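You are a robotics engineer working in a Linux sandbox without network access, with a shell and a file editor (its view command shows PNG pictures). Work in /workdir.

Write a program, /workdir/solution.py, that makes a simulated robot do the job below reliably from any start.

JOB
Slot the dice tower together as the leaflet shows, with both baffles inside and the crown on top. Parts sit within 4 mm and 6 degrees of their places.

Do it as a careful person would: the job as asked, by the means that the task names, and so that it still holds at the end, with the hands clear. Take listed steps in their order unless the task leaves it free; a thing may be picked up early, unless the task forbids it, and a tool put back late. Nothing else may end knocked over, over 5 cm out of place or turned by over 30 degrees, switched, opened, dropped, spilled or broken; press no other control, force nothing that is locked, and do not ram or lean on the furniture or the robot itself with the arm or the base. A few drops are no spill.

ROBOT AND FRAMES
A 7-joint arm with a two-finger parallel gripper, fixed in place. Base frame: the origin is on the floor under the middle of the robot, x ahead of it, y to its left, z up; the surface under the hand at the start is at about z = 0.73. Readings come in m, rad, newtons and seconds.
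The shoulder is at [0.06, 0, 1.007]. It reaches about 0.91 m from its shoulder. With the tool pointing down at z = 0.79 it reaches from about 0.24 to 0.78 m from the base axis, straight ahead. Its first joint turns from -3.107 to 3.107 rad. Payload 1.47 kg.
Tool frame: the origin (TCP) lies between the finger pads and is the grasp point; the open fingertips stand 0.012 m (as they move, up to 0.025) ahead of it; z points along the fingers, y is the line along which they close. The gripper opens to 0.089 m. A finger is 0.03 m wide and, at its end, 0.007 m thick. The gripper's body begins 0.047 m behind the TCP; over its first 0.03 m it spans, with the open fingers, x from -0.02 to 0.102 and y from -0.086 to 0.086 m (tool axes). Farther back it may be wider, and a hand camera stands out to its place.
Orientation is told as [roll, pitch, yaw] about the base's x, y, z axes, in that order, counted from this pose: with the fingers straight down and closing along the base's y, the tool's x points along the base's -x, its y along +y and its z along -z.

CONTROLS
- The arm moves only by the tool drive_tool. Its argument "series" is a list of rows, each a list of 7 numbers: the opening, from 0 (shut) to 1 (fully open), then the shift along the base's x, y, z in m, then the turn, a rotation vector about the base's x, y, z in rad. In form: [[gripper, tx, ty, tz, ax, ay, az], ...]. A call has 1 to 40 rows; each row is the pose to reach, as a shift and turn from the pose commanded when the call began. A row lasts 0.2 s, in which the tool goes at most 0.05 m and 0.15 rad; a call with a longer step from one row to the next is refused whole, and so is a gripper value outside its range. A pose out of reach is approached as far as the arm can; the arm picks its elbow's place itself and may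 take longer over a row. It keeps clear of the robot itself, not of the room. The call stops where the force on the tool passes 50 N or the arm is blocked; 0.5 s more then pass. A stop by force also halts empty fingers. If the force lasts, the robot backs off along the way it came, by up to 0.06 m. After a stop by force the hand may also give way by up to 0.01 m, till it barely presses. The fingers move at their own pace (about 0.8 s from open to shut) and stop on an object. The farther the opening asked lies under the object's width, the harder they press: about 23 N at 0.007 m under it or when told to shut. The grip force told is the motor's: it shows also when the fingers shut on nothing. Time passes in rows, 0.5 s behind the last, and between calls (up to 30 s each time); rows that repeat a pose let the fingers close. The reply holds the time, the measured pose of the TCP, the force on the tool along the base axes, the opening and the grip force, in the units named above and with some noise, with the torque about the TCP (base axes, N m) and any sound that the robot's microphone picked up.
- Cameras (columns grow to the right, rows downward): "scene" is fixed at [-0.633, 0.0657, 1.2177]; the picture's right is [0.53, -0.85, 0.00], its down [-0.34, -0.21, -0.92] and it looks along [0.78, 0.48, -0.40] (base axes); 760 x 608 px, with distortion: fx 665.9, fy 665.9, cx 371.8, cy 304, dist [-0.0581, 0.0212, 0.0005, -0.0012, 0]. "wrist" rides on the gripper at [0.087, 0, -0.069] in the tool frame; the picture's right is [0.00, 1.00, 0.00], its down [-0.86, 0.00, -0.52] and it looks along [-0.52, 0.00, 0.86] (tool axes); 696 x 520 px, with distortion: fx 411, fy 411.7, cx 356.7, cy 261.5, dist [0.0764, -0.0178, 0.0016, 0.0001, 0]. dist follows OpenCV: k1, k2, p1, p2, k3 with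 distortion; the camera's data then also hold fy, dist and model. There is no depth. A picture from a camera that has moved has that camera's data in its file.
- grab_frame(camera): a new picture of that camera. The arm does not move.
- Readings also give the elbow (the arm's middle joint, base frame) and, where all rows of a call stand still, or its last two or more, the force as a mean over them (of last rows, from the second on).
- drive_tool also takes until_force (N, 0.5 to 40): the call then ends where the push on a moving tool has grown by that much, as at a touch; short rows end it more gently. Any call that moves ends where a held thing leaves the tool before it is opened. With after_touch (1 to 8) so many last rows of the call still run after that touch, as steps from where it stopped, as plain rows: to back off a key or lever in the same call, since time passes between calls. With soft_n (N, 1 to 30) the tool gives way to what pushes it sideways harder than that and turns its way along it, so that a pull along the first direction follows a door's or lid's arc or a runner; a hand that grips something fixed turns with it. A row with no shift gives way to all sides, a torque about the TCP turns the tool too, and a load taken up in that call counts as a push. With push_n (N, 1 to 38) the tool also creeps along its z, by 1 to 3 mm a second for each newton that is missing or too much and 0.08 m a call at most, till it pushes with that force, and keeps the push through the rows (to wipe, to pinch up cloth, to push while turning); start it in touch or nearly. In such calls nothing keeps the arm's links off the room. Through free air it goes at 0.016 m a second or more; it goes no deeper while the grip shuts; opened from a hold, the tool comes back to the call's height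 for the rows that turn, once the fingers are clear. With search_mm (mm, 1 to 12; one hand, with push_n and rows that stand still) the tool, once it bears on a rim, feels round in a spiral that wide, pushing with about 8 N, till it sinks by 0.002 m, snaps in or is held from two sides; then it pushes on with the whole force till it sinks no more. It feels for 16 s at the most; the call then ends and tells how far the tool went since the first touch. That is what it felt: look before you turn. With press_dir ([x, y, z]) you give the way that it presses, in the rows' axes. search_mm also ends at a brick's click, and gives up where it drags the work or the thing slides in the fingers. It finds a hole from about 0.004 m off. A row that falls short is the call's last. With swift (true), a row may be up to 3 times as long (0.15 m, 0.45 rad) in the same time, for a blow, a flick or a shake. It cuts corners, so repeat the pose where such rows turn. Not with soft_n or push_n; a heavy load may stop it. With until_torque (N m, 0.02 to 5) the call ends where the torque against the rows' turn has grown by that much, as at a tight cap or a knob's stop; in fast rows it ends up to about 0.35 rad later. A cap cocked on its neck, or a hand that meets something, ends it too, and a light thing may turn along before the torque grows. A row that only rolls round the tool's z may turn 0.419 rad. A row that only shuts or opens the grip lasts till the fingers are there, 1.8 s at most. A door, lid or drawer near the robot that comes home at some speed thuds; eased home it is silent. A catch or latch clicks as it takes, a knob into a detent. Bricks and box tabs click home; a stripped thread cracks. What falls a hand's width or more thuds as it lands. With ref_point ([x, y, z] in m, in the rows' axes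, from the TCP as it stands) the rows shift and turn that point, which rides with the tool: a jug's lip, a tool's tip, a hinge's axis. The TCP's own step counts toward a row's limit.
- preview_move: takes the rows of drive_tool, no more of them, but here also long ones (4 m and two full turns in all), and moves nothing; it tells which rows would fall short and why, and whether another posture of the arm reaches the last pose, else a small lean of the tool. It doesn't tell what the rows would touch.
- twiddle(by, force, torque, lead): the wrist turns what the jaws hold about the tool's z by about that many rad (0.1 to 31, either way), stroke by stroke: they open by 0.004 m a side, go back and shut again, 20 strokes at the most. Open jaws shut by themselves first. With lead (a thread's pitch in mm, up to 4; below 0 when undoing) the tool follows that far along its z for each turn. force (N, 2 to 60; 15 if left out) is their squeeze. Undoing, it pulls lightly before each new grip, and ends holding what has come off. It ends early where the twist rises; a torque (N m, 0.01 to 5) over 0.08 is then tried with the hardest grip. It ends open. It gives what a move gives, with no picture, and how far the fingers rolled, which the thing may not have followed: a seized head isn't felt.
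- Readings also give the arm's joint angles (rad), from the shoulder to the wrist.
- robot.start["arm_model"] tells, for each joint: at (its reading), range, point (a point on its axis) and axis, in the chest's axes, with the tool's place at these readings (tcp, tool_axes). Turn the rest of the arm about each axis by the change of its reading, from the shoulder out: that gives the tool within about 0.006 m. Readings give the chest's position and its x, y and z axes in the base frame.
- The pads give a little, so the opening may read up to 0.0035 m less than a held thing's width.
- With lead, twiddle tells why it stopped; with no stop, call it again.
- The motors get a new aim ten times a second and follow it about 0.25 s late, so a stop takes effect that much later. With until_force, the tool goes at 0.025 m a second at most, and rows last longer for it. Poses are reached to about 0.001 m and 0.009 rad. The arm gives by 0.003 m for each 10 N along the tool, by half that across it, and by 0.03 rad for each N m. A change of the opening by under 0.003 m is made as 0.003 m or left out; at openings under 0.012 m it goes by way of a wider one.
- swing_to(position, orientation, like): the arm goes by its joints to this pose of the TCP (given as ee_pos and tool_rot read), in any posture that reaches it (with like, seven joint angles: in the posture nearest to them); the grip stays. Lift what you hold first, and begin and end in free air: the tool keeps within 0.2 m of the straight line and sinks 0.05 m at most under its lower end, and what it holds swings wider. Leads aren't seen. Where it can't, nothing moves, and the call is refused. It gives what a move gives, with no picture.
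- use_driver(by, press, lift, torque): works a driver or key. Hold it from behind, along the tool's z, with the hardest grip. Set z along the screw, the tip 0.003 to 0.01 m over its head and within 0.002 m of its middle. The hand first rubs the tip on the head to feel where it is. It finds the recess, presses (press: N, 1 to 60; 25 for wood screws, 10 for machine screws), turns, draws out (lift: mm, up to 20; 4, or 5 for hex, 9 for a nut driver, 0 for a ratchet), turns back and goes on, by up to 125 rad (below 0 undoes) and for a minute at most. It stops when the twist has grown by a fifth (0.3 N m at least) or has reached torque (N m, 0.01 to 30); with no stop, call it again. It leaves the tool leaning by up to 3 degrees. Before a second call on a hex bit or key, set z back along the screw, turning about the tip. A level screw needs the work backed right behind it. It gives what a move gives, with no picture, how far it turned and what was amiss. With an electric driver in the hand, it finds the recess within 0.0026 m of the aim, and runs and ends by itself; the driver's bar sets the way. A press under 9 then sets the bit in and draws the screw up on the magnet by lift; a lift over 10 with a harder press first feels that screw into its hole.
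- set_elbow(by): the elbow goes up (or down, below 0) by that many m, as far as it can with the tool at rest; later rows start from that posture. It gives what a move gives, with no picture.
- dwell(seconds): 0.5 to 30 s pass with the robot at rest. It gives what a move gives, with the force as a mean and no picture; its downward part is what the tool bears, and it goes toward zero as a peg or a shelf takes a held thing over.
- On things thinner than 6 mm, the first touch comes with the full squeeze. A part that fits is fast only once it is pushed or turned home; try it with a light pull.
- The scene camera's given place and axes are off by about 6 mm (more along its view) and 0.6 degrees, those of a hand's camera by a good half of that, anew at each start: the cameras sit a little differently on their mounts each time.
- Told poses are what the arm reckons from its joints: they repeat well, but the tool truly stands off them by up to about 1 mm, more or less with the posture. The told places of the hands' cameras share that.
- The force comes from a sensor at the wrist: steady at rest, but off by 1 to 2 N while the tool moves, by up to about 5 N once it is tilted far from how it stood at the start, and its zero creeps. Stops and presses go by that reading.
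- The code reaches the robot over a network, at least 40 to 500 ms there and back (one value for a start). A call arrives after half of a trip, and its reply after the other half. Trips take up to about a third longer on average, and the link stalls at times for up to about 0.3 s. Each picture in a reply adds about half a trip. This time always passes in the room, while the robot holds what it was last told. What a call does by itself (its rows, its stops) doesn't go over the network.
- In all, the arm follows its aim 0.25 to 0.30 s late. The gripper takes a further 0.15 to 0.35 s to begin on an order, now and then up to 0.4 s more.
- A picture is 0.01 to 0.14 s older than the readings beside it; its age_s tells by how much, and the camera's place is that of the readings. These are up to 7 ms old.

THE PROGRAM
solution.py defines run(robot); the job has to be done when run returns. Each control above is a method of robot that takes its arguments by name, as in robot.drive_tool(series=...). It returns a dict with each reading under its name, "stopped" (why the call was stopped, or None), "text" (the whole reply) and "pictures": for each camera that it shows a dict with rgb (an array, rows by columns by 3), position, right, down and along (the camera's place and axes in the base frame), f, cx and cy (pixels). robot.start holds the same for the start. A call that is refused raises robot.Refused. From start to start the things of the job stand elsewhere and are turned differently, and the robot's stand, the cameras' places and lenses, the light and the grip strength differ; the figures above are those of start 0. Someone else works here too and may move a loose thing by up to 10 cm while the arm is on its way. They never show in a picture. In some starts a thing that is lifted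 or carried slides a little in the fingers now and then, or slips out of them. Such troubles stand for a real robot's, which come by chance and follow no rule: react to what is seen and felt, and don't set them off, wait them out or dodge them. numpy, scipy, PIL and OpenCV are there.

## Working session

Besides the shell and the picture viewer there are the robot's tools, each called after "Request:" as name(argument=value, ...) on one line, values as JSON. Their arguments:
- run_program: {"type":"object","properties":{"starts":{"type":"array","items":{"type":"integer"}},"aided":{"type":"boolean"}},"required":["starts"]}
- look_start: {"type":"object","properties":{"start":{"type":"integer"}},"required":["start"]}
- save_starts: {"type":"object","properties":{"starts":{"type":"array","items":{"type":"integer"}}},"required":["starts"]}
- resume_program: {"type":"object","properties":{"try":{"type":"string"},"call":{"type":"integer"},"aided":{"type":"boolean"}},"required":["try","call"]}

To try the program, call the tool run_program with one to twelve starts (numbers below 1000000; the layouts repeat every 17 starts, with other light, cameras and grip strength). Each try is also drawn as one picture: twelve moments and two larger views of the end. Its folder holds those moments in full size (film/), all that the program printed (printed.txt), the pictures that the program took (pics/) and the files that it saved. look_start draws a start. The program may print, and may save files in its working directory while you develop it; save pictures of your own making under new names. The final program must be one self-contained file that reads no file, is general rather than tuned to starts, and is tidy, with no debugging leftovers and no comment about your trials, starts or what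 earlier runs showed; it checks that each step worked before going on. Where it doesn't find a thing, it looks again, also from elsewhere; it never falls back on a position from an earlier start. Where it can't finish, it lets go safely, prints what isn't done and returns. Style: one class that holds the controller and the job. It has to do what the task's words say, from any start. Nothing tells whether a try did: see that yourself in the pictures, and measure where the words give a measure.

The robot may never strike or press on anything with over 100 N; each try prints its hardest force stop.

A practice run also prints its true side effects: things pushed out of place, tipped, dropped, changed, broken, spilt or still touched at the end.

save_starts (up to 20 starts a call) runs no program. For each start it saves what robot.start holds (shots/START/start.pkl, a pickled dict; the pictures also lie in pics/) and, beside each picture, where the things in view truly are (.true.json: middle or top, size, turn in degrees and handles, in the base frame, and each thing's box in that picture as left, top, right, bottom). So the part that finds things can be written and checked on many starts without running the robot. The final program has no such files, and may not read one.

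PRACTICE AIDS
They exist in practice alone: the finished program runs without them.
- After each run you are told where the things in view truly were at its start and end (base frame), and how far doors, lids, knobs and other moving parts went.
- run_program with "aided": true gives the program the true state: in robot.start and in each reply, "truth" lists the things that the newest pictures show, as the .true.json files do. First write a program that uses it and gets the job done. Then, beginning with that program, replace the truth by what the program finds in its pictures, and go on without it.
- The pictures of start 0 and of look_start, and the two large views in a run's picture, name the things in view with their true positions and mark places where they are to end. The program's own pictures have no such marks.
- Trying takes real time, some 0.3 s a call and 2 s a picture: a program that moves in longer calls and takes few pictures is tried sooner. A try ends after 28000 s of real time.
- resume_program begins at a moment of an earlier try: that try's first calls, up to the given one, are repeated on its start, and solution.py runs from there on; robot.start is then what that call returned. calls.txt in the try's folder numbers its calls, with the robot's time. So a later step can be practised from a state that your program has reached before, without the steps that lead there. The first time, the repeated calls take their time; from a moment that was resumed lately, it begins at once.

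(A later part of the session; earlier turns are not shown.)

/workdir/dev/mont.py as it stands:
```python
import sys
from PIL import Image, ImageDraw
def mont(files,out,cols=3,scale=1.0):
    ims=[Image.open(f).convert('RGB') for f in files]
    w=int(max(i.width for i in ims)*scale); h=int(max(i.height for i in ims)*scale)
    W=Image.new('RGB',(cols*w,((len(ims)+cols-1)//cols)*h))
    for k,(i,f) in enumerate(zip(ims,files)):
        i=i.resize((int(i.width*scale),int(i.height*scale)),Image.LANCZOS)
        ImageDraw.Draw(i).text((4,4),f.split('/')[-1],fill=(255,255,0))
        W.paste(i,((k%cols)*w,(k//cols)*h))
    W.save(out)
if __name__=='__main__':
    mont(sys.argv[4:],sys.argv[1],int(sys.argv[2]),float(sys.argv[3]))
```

View /workdir/pics/a.png

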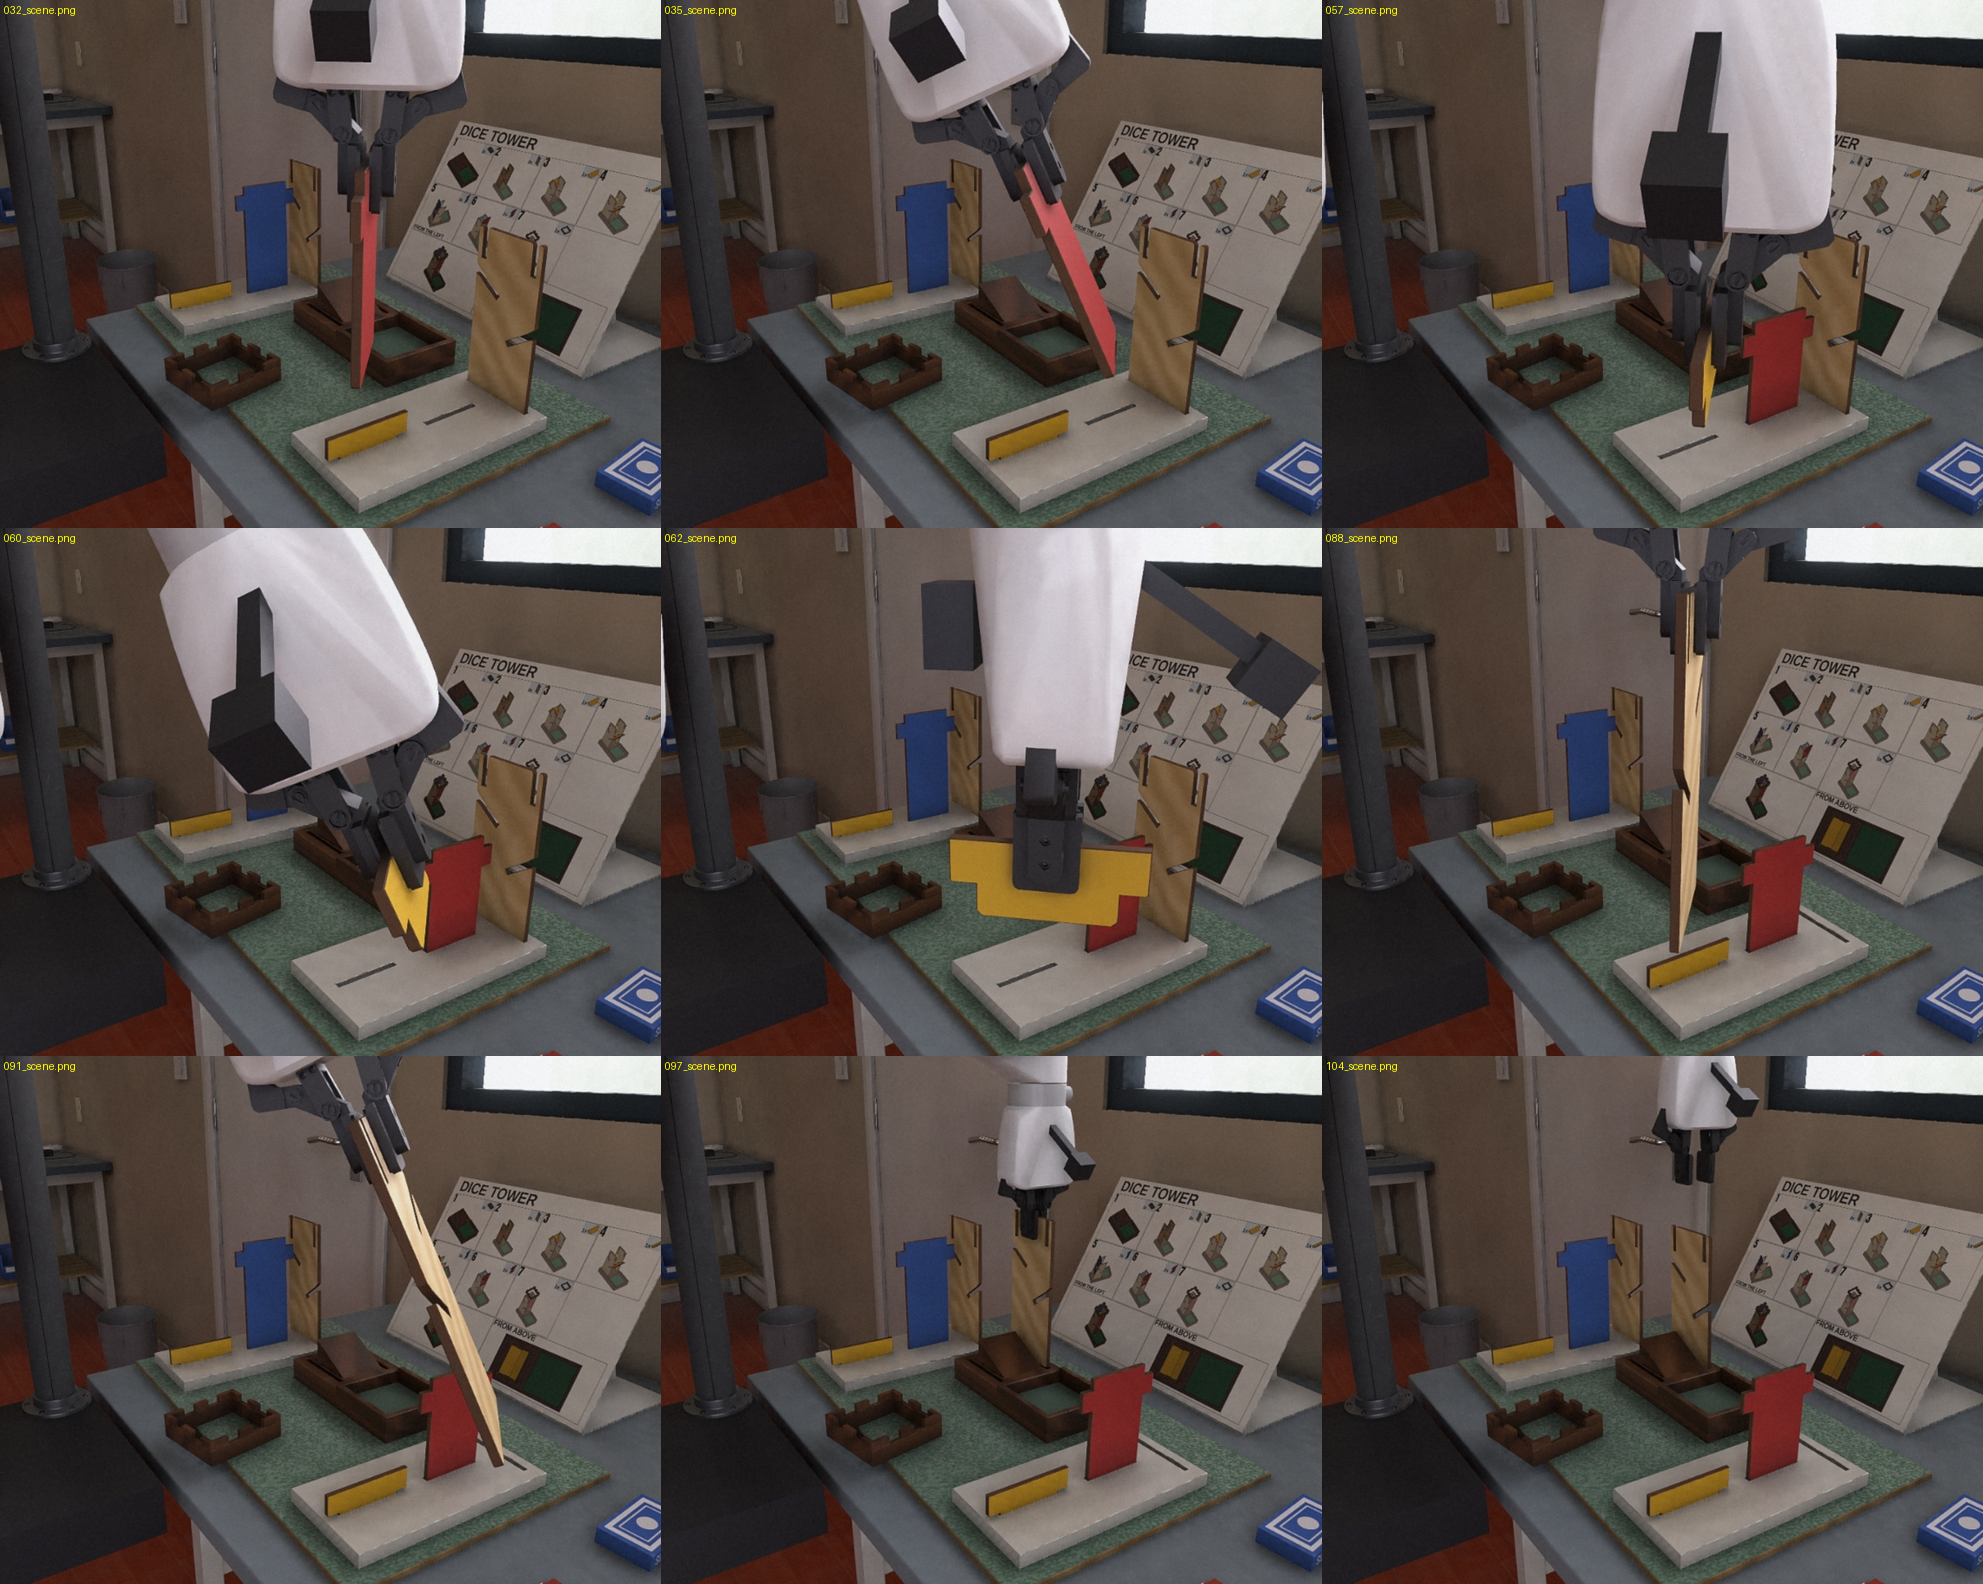

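```bash
cd /workdir; R=runs/005_start11; P=$R/pics; python3 dev/mont.py pics/a.png 4 0.71 $P/{023,026,028,033,038,048,051,066,079,082,096,099}_wrist.png; python3 dev/ba.py $R | head -3; python3 - <<'EOF'
import pickle,numpy as np
from scipy.spatial.transform import Rotation as Rot
np.set_printoptions(suppress=True,precision=2,linewidth=150)
L=pickle.load(open('/workdir/runs/005_start11/log.pkl','rb'))
M=[];Q=[]
for r in L:
    if 'wrist' not in r['pictures']: continue
    p=r['pictures']['wrist']; R=Rot.from_euler('xyz',r['tool_rot']).as_matrix()@np.diag([-1,1,-1]); C=np.array([p['right'],p['down'],p['along']]).T
    M.append((p['position']-r['ee_pos'])@R*1e3); Q.append(R.T@C)
Rm=Rot.from_matrix(Q).mean()
print(np.mean(M,0),np.std(M,0)); print(np.round(Rm.as_matrix(),5).tolist()); print(np.degrees((Rm.inv()*Rot.from_matrix(Q)).as_rotvec()).std(0))
print(L[0].keys())
EOF
```

```text
12479 [ 2.48  1.64  0.93 -3.84 -3.39  0.98] 2.724721488652173
12053 [ 2.59  1.51  1.01 -4.14 -3.62  0.91] 0.6578168534603861
11852 [ 2.61  1.53  1.02 -4.11 -3.63  0.85] 0.4310181418749424Traceback (most recent call last):
  File "<stdin>", line 8, in <module>
KeyError: 'tool_rot'
```

View /workdir/pics/a.png

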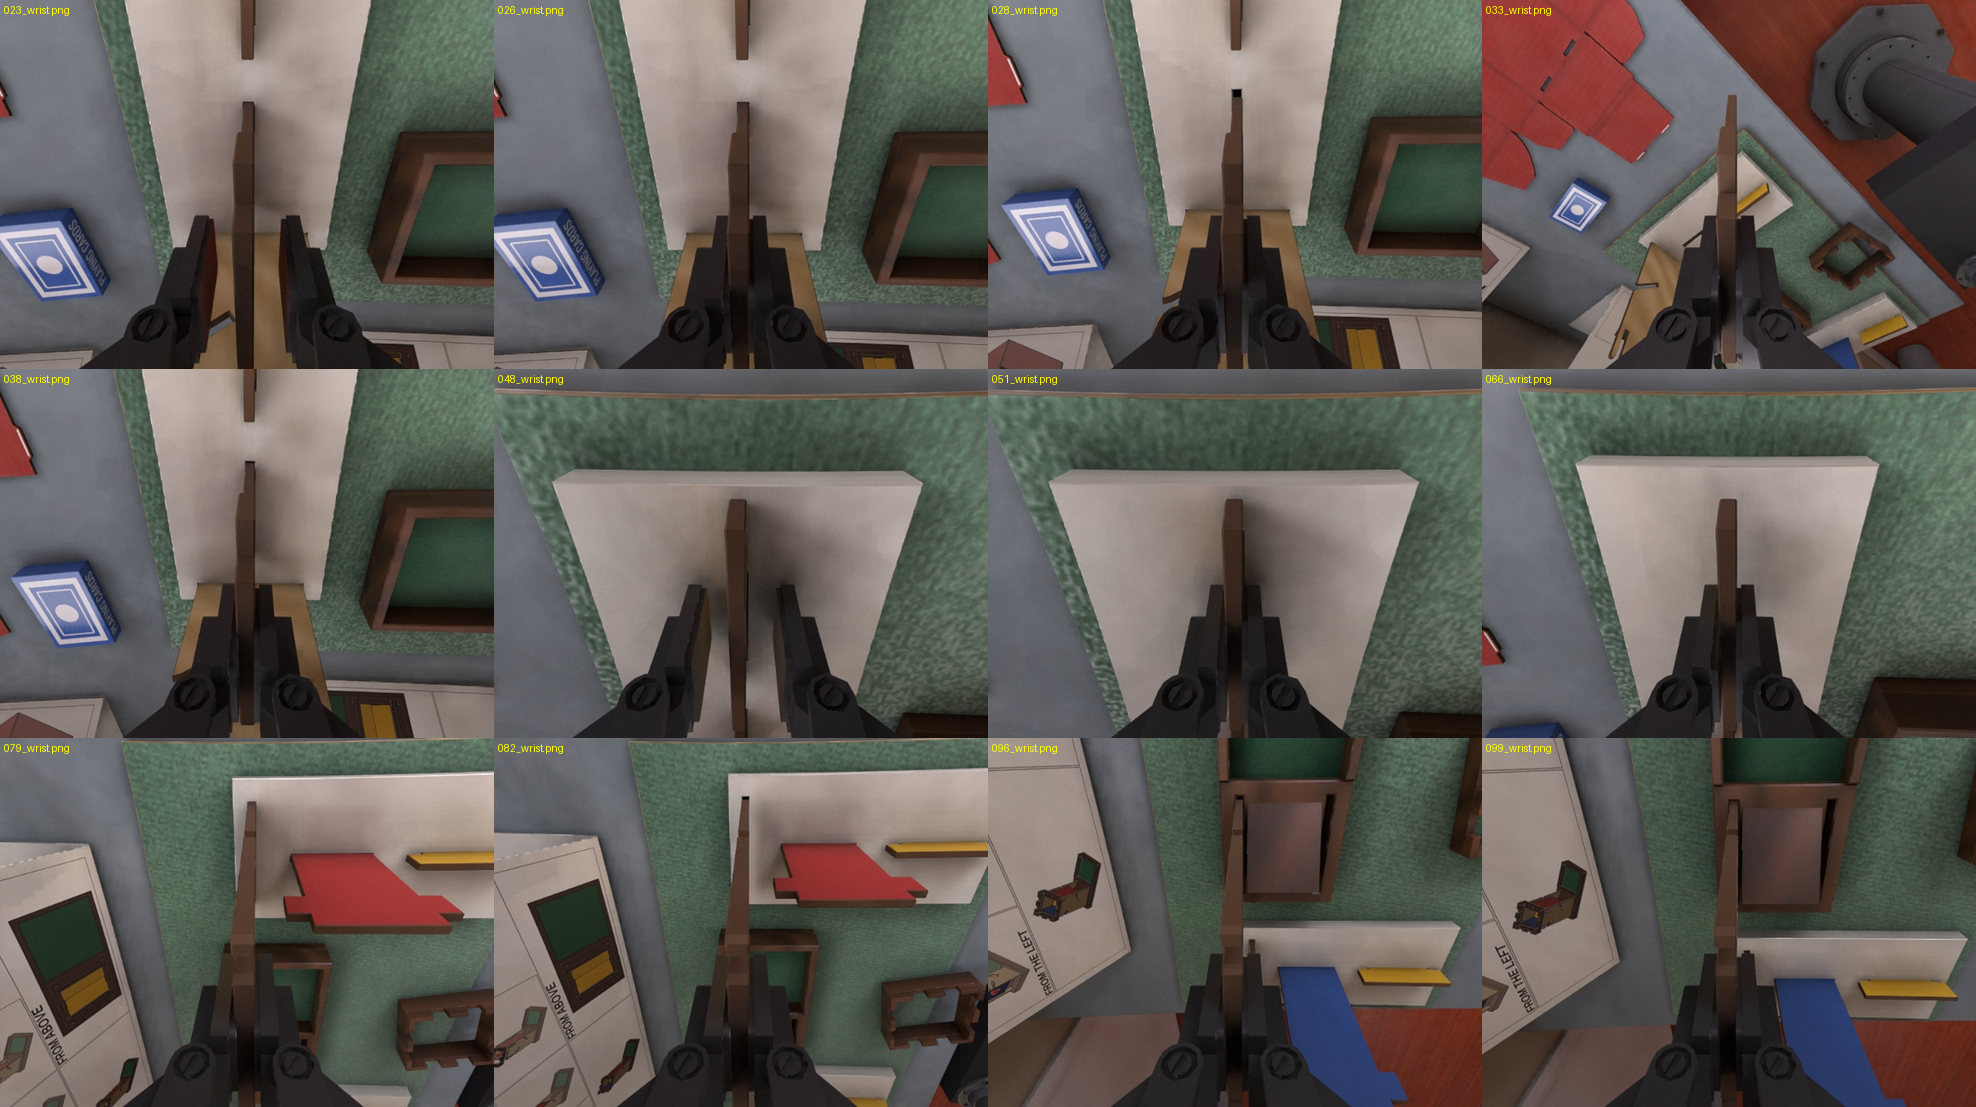

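```bash
cd /workdir; ls -la . dev runs pics | head -120; cat dev/explore_base.py; cat dev/cam.py
```

```text
.:
total 36
drwxr-xr-x  7 agent agent 4096 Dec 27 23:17 .
drwxr-xr-x 22 root  root  4096 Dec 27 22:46 ..
drwxr-xr-x  2 agent agent 4096 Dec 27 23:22 dev
drwxr-xr-x  2 agent agent 4096 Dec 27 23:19 pics
drwxr-xr-x  6 agent agent 4096 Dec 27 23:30 runs
drwxr-xr-x 19 agent agent 4096 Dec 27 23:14 shots
-rw-r--r--  1 agent agent 4576 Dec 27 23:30 solution.py
drwxr-xr-x  3 agent agent 4096 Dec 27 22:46 start0

dev:
total 44
drwxr-xr-x 2 agent agent 4096 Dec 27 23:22 .
drwxr-xr-x 7 agent agent 4096 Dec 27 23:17 ..
-rw-r--r-- 1 agent agent 2125 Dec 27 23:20 ba.py
-rw-r--r-- 1 agent agent 2420 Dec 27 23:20 cam.py
-rw-r--r-- 1 agent agent 2564 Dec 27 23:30 explore_base.py
-rw-r--r-- 1 agent agent  629 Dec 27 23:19 mont.py
-rw-r--r-- 1 agent agent  646 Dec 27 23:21 o1.py
-rw-r--r-- 1 agent agent 1376 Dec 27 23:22 s1.py
-rw-r--r-- 1 agent agent 2010 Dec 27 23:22 s2.py
-rw-r--r-- 1 agent agent 4558 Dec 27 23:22 shape.py

pics:
total 20040
drwxr-xr-x 2 agent agent    4096 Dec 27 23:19 .
drwxr-xr-x 7 agent agent    4096 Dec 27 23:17 ..
-rw-r--r-- 1 agent agent 2795450 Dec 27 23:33 a.png
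-rw-r--r-- 1 agent agent 1152962 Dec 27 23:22 b.png
-rw-r--r-- 1 agent agent 2790054 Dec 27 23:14 m_scene0.png
-rw-r--r-- 1 agent agent 2843323 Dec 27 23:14 m_scene1.png
-rw-r--r-- 1 agent agent 2273386 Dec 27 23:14 m_scene2.png
-rw-r--r-- 1 agent agent 2346575 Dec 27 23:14 m_wrist0.png
-rw-r--r-- 1 agent agent 2562779 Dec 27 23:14 m_wrist1.png
-rw-r--r-- 1 agent agent 2095598 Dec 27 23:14 m_wrist2.png
-rw-r--r-- 1 agent agent 1631366 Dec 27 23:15 z.png

runs:
total 24
drwxr-xr-x 6 agent agent 4096 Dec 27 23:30 .
drwxr-xr-x 7 agent agent 4096 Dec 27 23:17 ..
drwxr-xr-x 3 agent agent 4096 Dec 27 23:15 002_start12
drwxr-xr-x 4 agent agent 4096 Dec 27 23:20 003_start7
drwxr-xr-x 4 agent agent 4096 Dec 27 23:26 004_start12
drwxr-xr-x 4 agent agent 4096 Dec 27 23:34 005_start11
import numpy as np, time, pickle
from scipy.spatial.transform import Rotation as Rot
R0 = np.diag([-1.,1.,-1.])
def rot_of(rpy): return Rot.from_euler('xyz', rpy).as_matrix() @ R0
def Rz(a): return Rot.from_euler('z',a).as_matrix()
def Ry(a): return Rot.from_euler('y',a).as_matrix()
def Rx(a): return Rot.from_euler('x',a).as_matrix()
D=np.radians
CAM=np.array([0.087,0,-0.069]); ALONG=np.array([-0.517,0,0.856])
class A:
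    def __init__(s,robot):
        s.r=robot; s.last=robot.start
        s.p=np.array(robot.start['ee_pos']); s.R=rot_of(robot.start['tool_rot']); s.g=1.0
        s.e=np.array([0.,0,0]); s.log=[]
    def ori(s,e): return Rz(e[0])@Ry(e[1])@Rx(e[2])@R0
    def shot(s,*cs):
        for c in cs:
            r=s.r.grab_frame(camera=c)
            s.log.append({k:(v if k!='pictures' else {c:{a:b for a,b in v[c].items() if a!='rgb'}}) for k,v in r.items()})
            pickle.dump(s.log,open('log.pkl','wb'))
    def go(s,p,e=None,g=None,step=0.04,hold=1,verbose=False,**kw):
        p=np.array(p,float); e=s.e if e is None else np.array(e,float)
        if g is not None: s.g=g
        n=int(np.ceil(max(np.linalg.norm(p-s.p)/step,np.abs(e-s.e).sum()/0.14,1)))
        poses=[(s.p+(p-s.p)*k/n,s.ori(s.e+(e-s.e)*k/n)) for k in range(1,n+1)]
        poses+=[poses[-1]]*hold
        while poses:
            part,poses=poses[:40],poses[40:]
            rows=[[s.g,*(q-s.p),*Rot.from_matrix(R@s.R.T).as_rotvec()] for q,R in part]
            s.last=s.r.drive_tool(series=[[float(v) for v in r] for r in rows],**kw)
            s.p,s.R=part[-1]
            err=np.array(s.last['ee_pos'])-s.p; er=np.degrees(Rot.from_matrix(rot_of(s.last['tool_rot'])@s.R.T).as_rotvec())
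            if s.last['stopped'] or verbose: print('  stopped:',s.last['stopped'])
            if s.last['stopped'] or np.linalg.norm(err)>0.004 or np.linalg.norm(er)>1.5:
                print(s.last['text'].split('\n')[-1])
                s.p=np.array(s.last['ee_pos'])
                if not s.last['stopped']: raise RuntimeError('short')
                break
        s.e=e
        print('go',np.round(p,3),np.round(np.degrees(e)),'err',np.round(err*1e3,1),np.round(er,1),np.round(s.last['joint angles'],1).tolist(),s.last['ft_force'],s.last['width'],s.last['grasp_force'])
        return s.last
    def look(s,target,dist,e,via=1.05):
        e=D(e); R=s.ori(e)
        p=np.array(target)-dist*R@ALONG-R@CAM
        if via:
            if s.p[2]<via: s.go([*s.p[:2],via],hold=0)
            s.go([*p[:2],max(via,p[2])],e,hold=0)
        s.go(p,e)
        s.shot('wrist')
import numpy as np, json, cv2, glob
from PIL import Image
from scipy.spatial.transform import Rotation as Rot
class Cam:
    def __init__(s,path,delta=None):
        d=json.load(open(path.replace('.png','.json'))); s.d=d; s.name=path.split('/')[-1]
        s.rgb=np.array(Image.open(path).convert('RGB'))
        R=np.array([d['right'],d['down'],d['along']]).T
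        u,_,v=np.linalg.svd(R); s.R0=u@v; s.p0=np.array(d['position'])
        s.K=np.array([[d['f'],0,d['cx']],[0,d['fy'],d['cy']],[0,0,1]]); s.dist=np.array(d['dist'],float)
        s.set(np.zeros(6) if delta is None else delta)
    def set(s,dl):
        s.R=s.R0@Rot.from_rotvec(dl[3:]).as_matrix(); s.p=s.p0+s.R0@dl[:3]
    def proj(s,P):
        c=(np.asarray(P,float)-s.p)@s.R
        x=c[...,0]/c[...,2]; y=c[...,1]/c[...,2]; r2=x*x+y*y
        k1,k2,p1,p2,k3=s.dist; g=1+r2*(k1+r2*(k2+r2*k3))
        return np.stack([s.K[0,0]*(x*g+2*p1*x*y+p2*(r2+2*x*x))+s.K[0,2],s.K[1,1]*(y*g+p1*(r2+2*y*y)+2*p2*x*y)+s.K[1,2]],-1)
    def norm(s,uv):
        n=cv2.undistortPointsIter(np.asarray(uv,float).reshape(-1,1,2),s.K,s.dist,None,None,(3,30,1e-10)).reshape(-1,2)
        return np.c_[n,np.ones(len(n))]
    def rays(s,uv):
        r=s.norm(uv)@s.R.T
        return r/np.linalg.norm(r,axis=1,keepdims=True)
    def ortho(s,o,ex,ey,xr,yr,ppm=8,grid=10,gain=1.0):
        xs=np.arange(xr[0],xr[1],1/ppm); ys=np.arange(yr[1],yr[0],-1/ppm)
        P=np.array(o)+(xs[None,:,None]*np.array(ex)+ys[:,None,None]*np.array(ey))*1e-3
        uv=s.proj(P).astype(np.float32)
        im=cv2.remap(s.rgb,uv[...,0],uv[...,1],cv2.INTER_CUBIC)
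        im=np.clip(255*(im/255.)**(1/gain),0,255).astype(np.uint8)
        ov=im.copy()
        if grid:
            for x in range(int(np.ceil(xr[0]/grid))*grid,int(xr[1]),grid):
                c=int(round((x-xr[0])*ppm)); cv2.line(ov,(c,0),(c,im.shape[0]),(0,255,255),1)
            for y in range(int(np.ceil(yr[0]/grid))*grid,int(yr[1]),grid):
                r=int(round((yr[1]-y)*ppm)); cv2.line(ov,(0,r),(im.shape[1],r),(0,255,255),1)
            im=cv2.addWeighted(im,0.7,ov,0.3,0)
            for x in range(int(np.ceil(xr[0]/grid))*grid,int(xr[1]),grid):
                cv2.putText(im,str(x),(int((x-xr[0])*ppm)+2,12),0,0.45,(255,255,0),1)
            for y in range(int(np.ceil(yr[0]/grid))*grid,int(yr[1]),grid):
                cv2.putText(im,str(y),(2,int((yr[1]-y)*ppm)-2),0,0.45,(255,255,0),1)
        return im
```

```bash
cd /workdir; cat dev/ba.py; cat dev/shape.py; cat solution.py
```

```text
import sys; sys.path.insert(0,'dev')
from cam import *
from scipy.optimize import least_squares
def ba(cams,verbose=True):
    sift=cv2.SIFT_create(3000,contrastThreshold=0.01)
    F=[]
    for c in cams:
        g=cv2.cvtColor(c.rgb,cv2.COLOR_RGB2GRAY)
        m=np.full(g.shape,255,np.uint8); m[320:,:210]=0; m[320:,500:]=0
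        k,d=sift.detectAndCompute(g,m); F.append((np.array([x.pt for x in k])-0.25,d))
    bf=cv2.BFMatcher(); M=[]
    for i in range(len(cams)):
        for j in range(i):
            if np.linalg.norm(cams[i].p-cams[j].p)<0.03: continue
            mm=[a for a,b in bf.knnMatch(F[i][1],F[j][1],k=2) if a.distance<0.75*b.distance]
            if len(mm)<8: continue
            a=cams[i].norm(F[i][0][[m.queryIdx for m in mm]]); b=cams[j].norm(F[j][0][[m.trainIdx for m in mm]])
            M.append([i,j,a,b])
    def res(x,split=False):
        out=[];Z=[]
        for c in cams: c.set(x)
        for i,j,a,b in M:
            ra=a@cams[i].R.T; rb=b@cams[j].R.T; ra/=np.linalg.norm(ra,axis=1)[:,None]; rb/=np.linalg.norm(rb,axis=1)[:,None]
            t=cams[j].p-cams[i].p; n=np.cross(ra,rb); nn=np.linalg.norm(n,axis=1)
            la=(np.cross(t,rb)*n).sum(1)/nn**2; lb=(np.cross(t,ra)*n).sum(1)/nn**2
            out.append((n@t)/nn/(np.abs(la)+np.abs(lb))*2*411); Z.append(cams[i].p[2]+la*ra[:,2])
        return (out,Z) if split else np.concatenate(out)
    x=np.zeros(6)
    for th in (25,6,2.5):
        r,Z=res(x,True)
        for m,e,z in zip(M,r,Z):
            k=(np.abs(e)<th)&(z>0.7)&(z<1.0); m[2]=m[2][k]; m[3]=m[3][k]
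        M[:]=[m for m in M if len(m[2])>=6]
        x=least_squares(res,x,loss='soft_l1',f_scale=0.5,x_scale=[1e-3]*3+[3e-3]*3).x
        if verbose: print(len(res(x)),np.round(x*1e3,2),np.std(res(x)))
    r,Z=res(x,True)
    if verbose:
        for m,e,z in zip(M,r,Z):
            if len(e)>40: print(cams[m[0]].name,cams[m[1]].name,len(e),'%.2f %.2f z %.4f'%(e.mean(),e.std(),np.median(z)))
    return x
if __name__=='__main__':
    cams=[Cam(f) for f in sorted(glob.glob(sys.argv[1]+'/pics/*wrist.png'))]
    x=ba(cams); np.save(sys.argv[1]+'/delta.npy',x)
import sys; sys.path.insert(0,'dev')
from cam import *
from scipy.optimize import least_squares
from scipy.spatial import ConvexHull
from scipy.ndimage import map_coordinates, gaussian_filter
def planes(V):
    e=ConvexHull(V).equations
    return np.unique(np.round(e,6),axis=0)
def box(x0,x1,y0,y1,z0,z1): return np.array([[x,y,z] for x in(x0,x1) for y in(y0,y1) for z in(z0,z1)],float)
def hidden(P,c,solids):
    out=np.zeros(len(P),bool); d=c-P
    for E in solids:
        a=P@E[:,:3].T+E[:,3]+0.05; b=d@E[:,:3].T
        with np.errstate(all='ignore'): t=-a/b
        t0=np.where(b<0,t,0).max(1).clip(0); t1=np.where(b>0,t,1).min(1)
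        out|=t0<t1
    return out
def loop(P): return [(P[i],P[(i+1)%len(P)]) for i in range(len(P))]
def rect(x0,x1,y0,y1,z): return loop([(x0,y0,z),(x1,y0,z),(x1,y1,z),(x0,y1,z)])
FING=np.zeros((520,696),np.uint8)
cv2.fillPoly(FING,[np.array([[135,322],[178,322],[203,410],[150,520],[0,520],[0,480]]),np.array([[530,322],[575,322],[696,470],[696,520],[560,520],[506,410]])],1)
def fit(model,p0,fixed,cams,ranges=(4,3,2,1.5),out=None,minG=2.5):
    names=[k for k in p0 if k not in fixed]; x=np.array([p0[k] for k in names]+[0]*3*len(cams),float); n=len(names)
    def world(x):
        p=dict(p0); p.update(zip(names,x[:n])); E,S=model(p); E=np.array(E,float)
        R=Rot.from_euler('xyz',[p.get('rx',0),p.get('ry',0),p['yaw']],degrees=True).as_matrix(); t=np.array([p['X'],p['Y'],p['Z']])
        return E,S,R,t
    G=[np.stack([gaussian_filter(np.sqrt(c.rgb[...,k].astype(float))*16,0.6) for k in range(3)]) for c in cams]
    for rg in ranges:
        E,S,R,t=world(x); S=[planes(s) for s in S]; obs=[]
        for ci,c in enumerate(cams):
            L=np.linalg.norm(E[:,1]-E[:,0],axis=1); ei=[];fr=[]
            for i,l in enumerate(L):
                k=int(l/2.0); 
                if k: ei+=[i]*k; fr+=list((1.0+(np.arange(k)+.5)/k*(l-2.0))/l) if l>2.5 else [.5]*k
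            ei=np.array(ei);fr=np.array(fr)[:,None]
            P=E[ei,0]*(1-fr)+E[ei,1]*fr; off=x[n+3*ci:n+3*ci+3]
            vis=~hidden(P,(c.p*1e3-t)@R,S)
            uv=c.proj((P@R.T+t+off)*1e-3); uv2=c.proj(((P+(E[ei,1]-E[ei,0])*1e-3)@R.T+t+off)*1e-3)
            tg=uv2-uv; tg/=np.linalg.norm(tg,axis=1)[:,None]; nr=np.c_[-tg[:,1],tg[:,0]]
            vis&=(uv>6).all(1)&(uv[:,0]<c.rgb.shape[1]-6)&(uv[:,1]<c.rgb.shape[0]-6)&(((P@R.T+t)*1e-3-c.p)@c.R[:,2]>0.03)
            if 'wrist' in c.name: vis[vis]&=FING[uv[vis,1].astype(int),uv[vis,0].astype(int)]==0
            ei,fr,uv,nr,tg=ei[vis],fr[vis],uv[vis],nr[vis],tg[vis]
            s=np.arange(-rg-.75,rg+.76,.25); prof=0
            for a in(-1.5,0,1.5):
                q=uv[:,None]+s[None,:,None]*nr[:,None]+a*tg[:,None]
                prof=prof+np.stack([map_coordinates(g,[q[...,1],q[...,0]],order=1) for g in G[ci]])/3
            g=np.linalg.norm(prof[...,4:]-prof[...,:-4],axis=0); s=s[2:-2]
            k=g.argmax(1); ok=(k>0)&(k<len(s)-1)&(g.max(1)>minG); k=k.clip(1,len(s)-2); i=np.arange(len(k))
            d=s[k]+.25*.5*(g[i,k-1]-g[i,k+1])/np.minimum(g[i,k-1]-2*g[i,k]+g[i,k+1],-1e-6)
            obs.append((ei[ok],fr[ok],(uv+d[:,None]*nr)[ok],nr[ok],uv))
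        def res(x):
            E,S,R,t=world(x); r=[]
            for ci,(c,(ei,fr,m,nr,_)) in enumerate(zip(cams,obs)):
                P=E[ei,0]*(1-fr)+E[ei,1]*fr
                r.append(((c.proj((P@R.T+t+x[n+3*ci:n+3*ci+3])*1e-3)-m)*nr).sum(1))
            return np.concatenate(r+[x[n:]*1.0,(x[:n]-np.array([p0[k] for k in names]))*0.02])
        x=least_squares(res,x,loss='soft_l1',f_scale=0.3).x
    r=res(x); print('n',len(r),'med',np.median(np.abs(r)))
    print({k:round(float(v),2) for k,v in zip(names,x)}); print(np.round(x[n:].reshape(-1,3),1).tolist())
    if out:
        ims=[]
        for c,o in zip(cams,obs):
            if not len(o[4]): continue
            im=cv2.resize((255*(c.rgb/255.)**.7).astype(np.uint8),None,fx=3,fy=3,interpolation=cv2.INTER_CUBIC)
            for u in o[4]: cv2.circle(im,(int(u[0]*3+1.5),int(u[1]*3+1.5)),1,(0,255,255),-1)
            lo=(o[4].min(0)*3-30).clip(0).astype(int); hi=(o[4].max(0)*3+30).astype(int)
            im=im[lo[1]:hi[1],lo[0]:hi[0]]; sc=min(980/im.shape[1],760/im.shape[0]); im=cv2.resize(im,None,fx=sc,fy=sc,interpolation=cv2.INTER_AREA)
            W=np.zeros((760,980,3),np.uint8); W[:im.shape[0],:im.shape[1]]=im[:760,:980]; ims.append(W)
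        ims=(ims+[np.zeros_like(ims[0])]*3)[:4]
        Image.fromarray(np.vstack([np.hstack(ims[:2]),np.hstack(ims[2:])])).save(out)
    p=dict(p0); p.update(zip(names,x[:n])); return p
import numpy as np, time, pickle
from scipy.spatial.transform import Rotation as Rot
R0 = np.diag([-1.,1.,-1.])
def rot_of(rpy): return Rot.from_euler('xyz', rpy).as_matrix() @ R0
def Rz(a): return Rot.from_euler('z',a).as_matrix()
def Ry(a): return Rot.from_euler('y',a).as_matrix()
def Rx(a): return Rot.from_euler('x',a).as_matrix()
D=np.radians
CAM=np.array([0.087,0,-0.069]); ALONG=np.array([-0.517,0,0.856])
class A:
    def __init__(s,robot):
        s.r=robot; s.last=robot.start
        s.p=np.array(robot.start['ee_pos']); s.R=rot_of(robot.start['tool_rot']); s.g=1.0
        s.e=np.array([0.,0,0]); s.log=[]
    def ori(s,e): return Rz(e[0])@Ry(e[1])@Rx(e[2])@R0
    def shot(s,*cs):
        for c in cs:
            r=s.r.grab_frame(camera=c)
            s.log.append({k:(v if k!='pictures' else {c:{a:b for a,b in v[c].items() if a!='rgb'}}) for k,v in r.items()})
            pickle.dump(s.log,open('log.pkl','wb'))
    def go(s,p,e=None,g=None,step=0.04,hold=1,verbose=False,**kw):
        p=np.array(p,float); e=s.e if e is None else np.array(e,float)
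        if g is not None: s.g=g
        n=int(np.ceil(max(np.linalg.norm(p-s.p)/step,np.abs(e-s.e).sum()/0.14,1)))
        poses=[(s.p+(p-s.p)*k/n,s.ori(s.e+(e-s.e)*k/n)) for k in range(1,n+1)]
        poses+=[poses[-1]]*hold
        while poses:
            part,poses=poses[:40],poses[40:]
            rows=[[s.g,*(q-s.p),*Rot.from_matrix(R@s.R.T).as_rotvec()] for q,R in part]
            s.last=s.r.drive_tool(series=[[float(v) for v in r] for r in rows],**kw)
            s.p,s.R=part[-1]
            err=np.array(s.last['ee_pos'])-s.p; er=np.degrees(Rot.from_matrix(rot_of(s.last['tool_rot'])@s.R.T).as_rotvec())
            if s.last['stopped'] or verbose: print('  stopped:',s.last['stopped'])
            if s.last['stopped'] or np.linalg.norm(err)>0.004 or np.linalg.norm(er)>1.5:
                print(s.last['text'].split('\n')[-1])
                s.p=np.array(s.last['ee_pos'])
                if not s.last['stopped']: raise RuntimeError('short')
                break
        s.e=e
        print('go',np.round(p,3),np.round(np.degrees(e)),'err',np.round(err*1e3,1),np.round(er,1),np.round(s.last['joint angles'],1).tolist(),s.last['ft_force'],s.last['width'],s.last['grasp_force'])
        return s.last
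    def look(s,target,dist,e,via=1.05):
        e=D(e); R=s.ori(e)
        p=np.array(target)-dist*R@ALONG-R@CAM
        if via:
            if s.p[2]<via: s.go([*s.p[:2],via],hold=0)
            s.go([*p[:2],max(via,p[2])],e,hold=0)
        s.go(p,e)
        s.shot('wrist')
def run(robot):
    a=A(robot); shot=a.shot
    ob=np.array([0.118,0.479]); yb=D(-2.4)
    def bp(x,y,z): return np.r_[ob+Rz(yb)[:2,:2]@[x,y],z]
    a.look(bp(0,0,0.74),0.5,[0,20,0]); a.look(bp(0,0,0.74),0.5,[-90,20,0]); a.look(bp(0,0,0.74),0.5,[-180,20,0])
    a.look(bp(0,0,0.74),0.35,[-135,0,0],via=0);a.look(bp(0,0,0.74),0.35,[-45,-10,0],via=0)
    show=np.array([0.47,0.25,1.13])
    def pick(p,yaw,lift):
        a.go([*p[:2],1.05],[yaw,0,0],g=0.3)
        a.go(p+[0,0,0.05]); shot('wrist')
        a.go(p,step=0.01); shot('wrist')
        a.go(p,g=0.0,hold=5); shot('wrist')
        a.go(p+[0,0,0.03],step=0.005); shot('wrist')
        a.go([*p[:2],lift])
    def put(p,yaw,lift):
        a.go([*p[:2],lift],[yaw,0,0]); a.go(p+[0,0,0.025]); shot('wrist')
        a.go(p-[0,0,0.003],step=0.004,until_force=5,verbose=True); a.go(a.p,g=0.3,hold=3); a.go([*p[:2],1.05])
    p=bp(0.215,0.01,0.864); pick(p,yb+D(-270),1.0); a.go(show+[0,0,-0.05],[D(-225),0,0]); shot('scene','wrist'); a.go(show+[0,0,-0.05],[D(-225),0,D(-25)]); shot('scene'); put(p,yb+D(-270),1.0)
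    p=bp(0.215,-0.102,0.784); pick(p,yb+D(-270),0.95); a.go(show+[0.08,-0.05,-0.1],[D(-225),0,0]); shot('scene','wrist'); a.go(show+[0.08,-0.05,-0.1],[D(-225),0,D(-25)]); shot('scene'); a.go(show+[0.08,-0.05,-0.1],[D(-135),0,0]); shot('scene'); put(p,yb+D(-270),0.95)
    r=robot.set_elbow(by=0.3); print(r['text'])
    p=bp(0.215,0.08,0.939); pick(p,yb+D(-180),1.0); a.go(bp(0.1,0.1,1.05)); a.go(bp(0.05,-0.1,1.10)); a.go(show,[D(-225),0,0]); shot('scene','wrist'); a.go(show,[D(-225),0,D(-25)]); shot('scene')
    a.go(bp(0.05,-0.05,1.08),[yb+D(-180),0,0])
    p=bp(-0.055,0.055+0.039,0.951); a.go([*p[:2],1.05]); a.go(p+[0,0,0.025]); shot('wrist','scene')
    a.go(p-[0,0,0.008],step=0.002,until_force=5,verbose=True); shot('wrist'); a.go(a.p,g=0.3,hold=3); a.go([*p[:2],1.05]); shot('wrist','scene')
    a.go(a.p,g=1)
    W=bp(-0.055,0.094,0.87)
    a.look(W,0.22,[60,-30,0]); a.look(W,0.22,[30,-25,0]); a.look(W+[0,0,-0.03],0.22,[70,-35,0])
```

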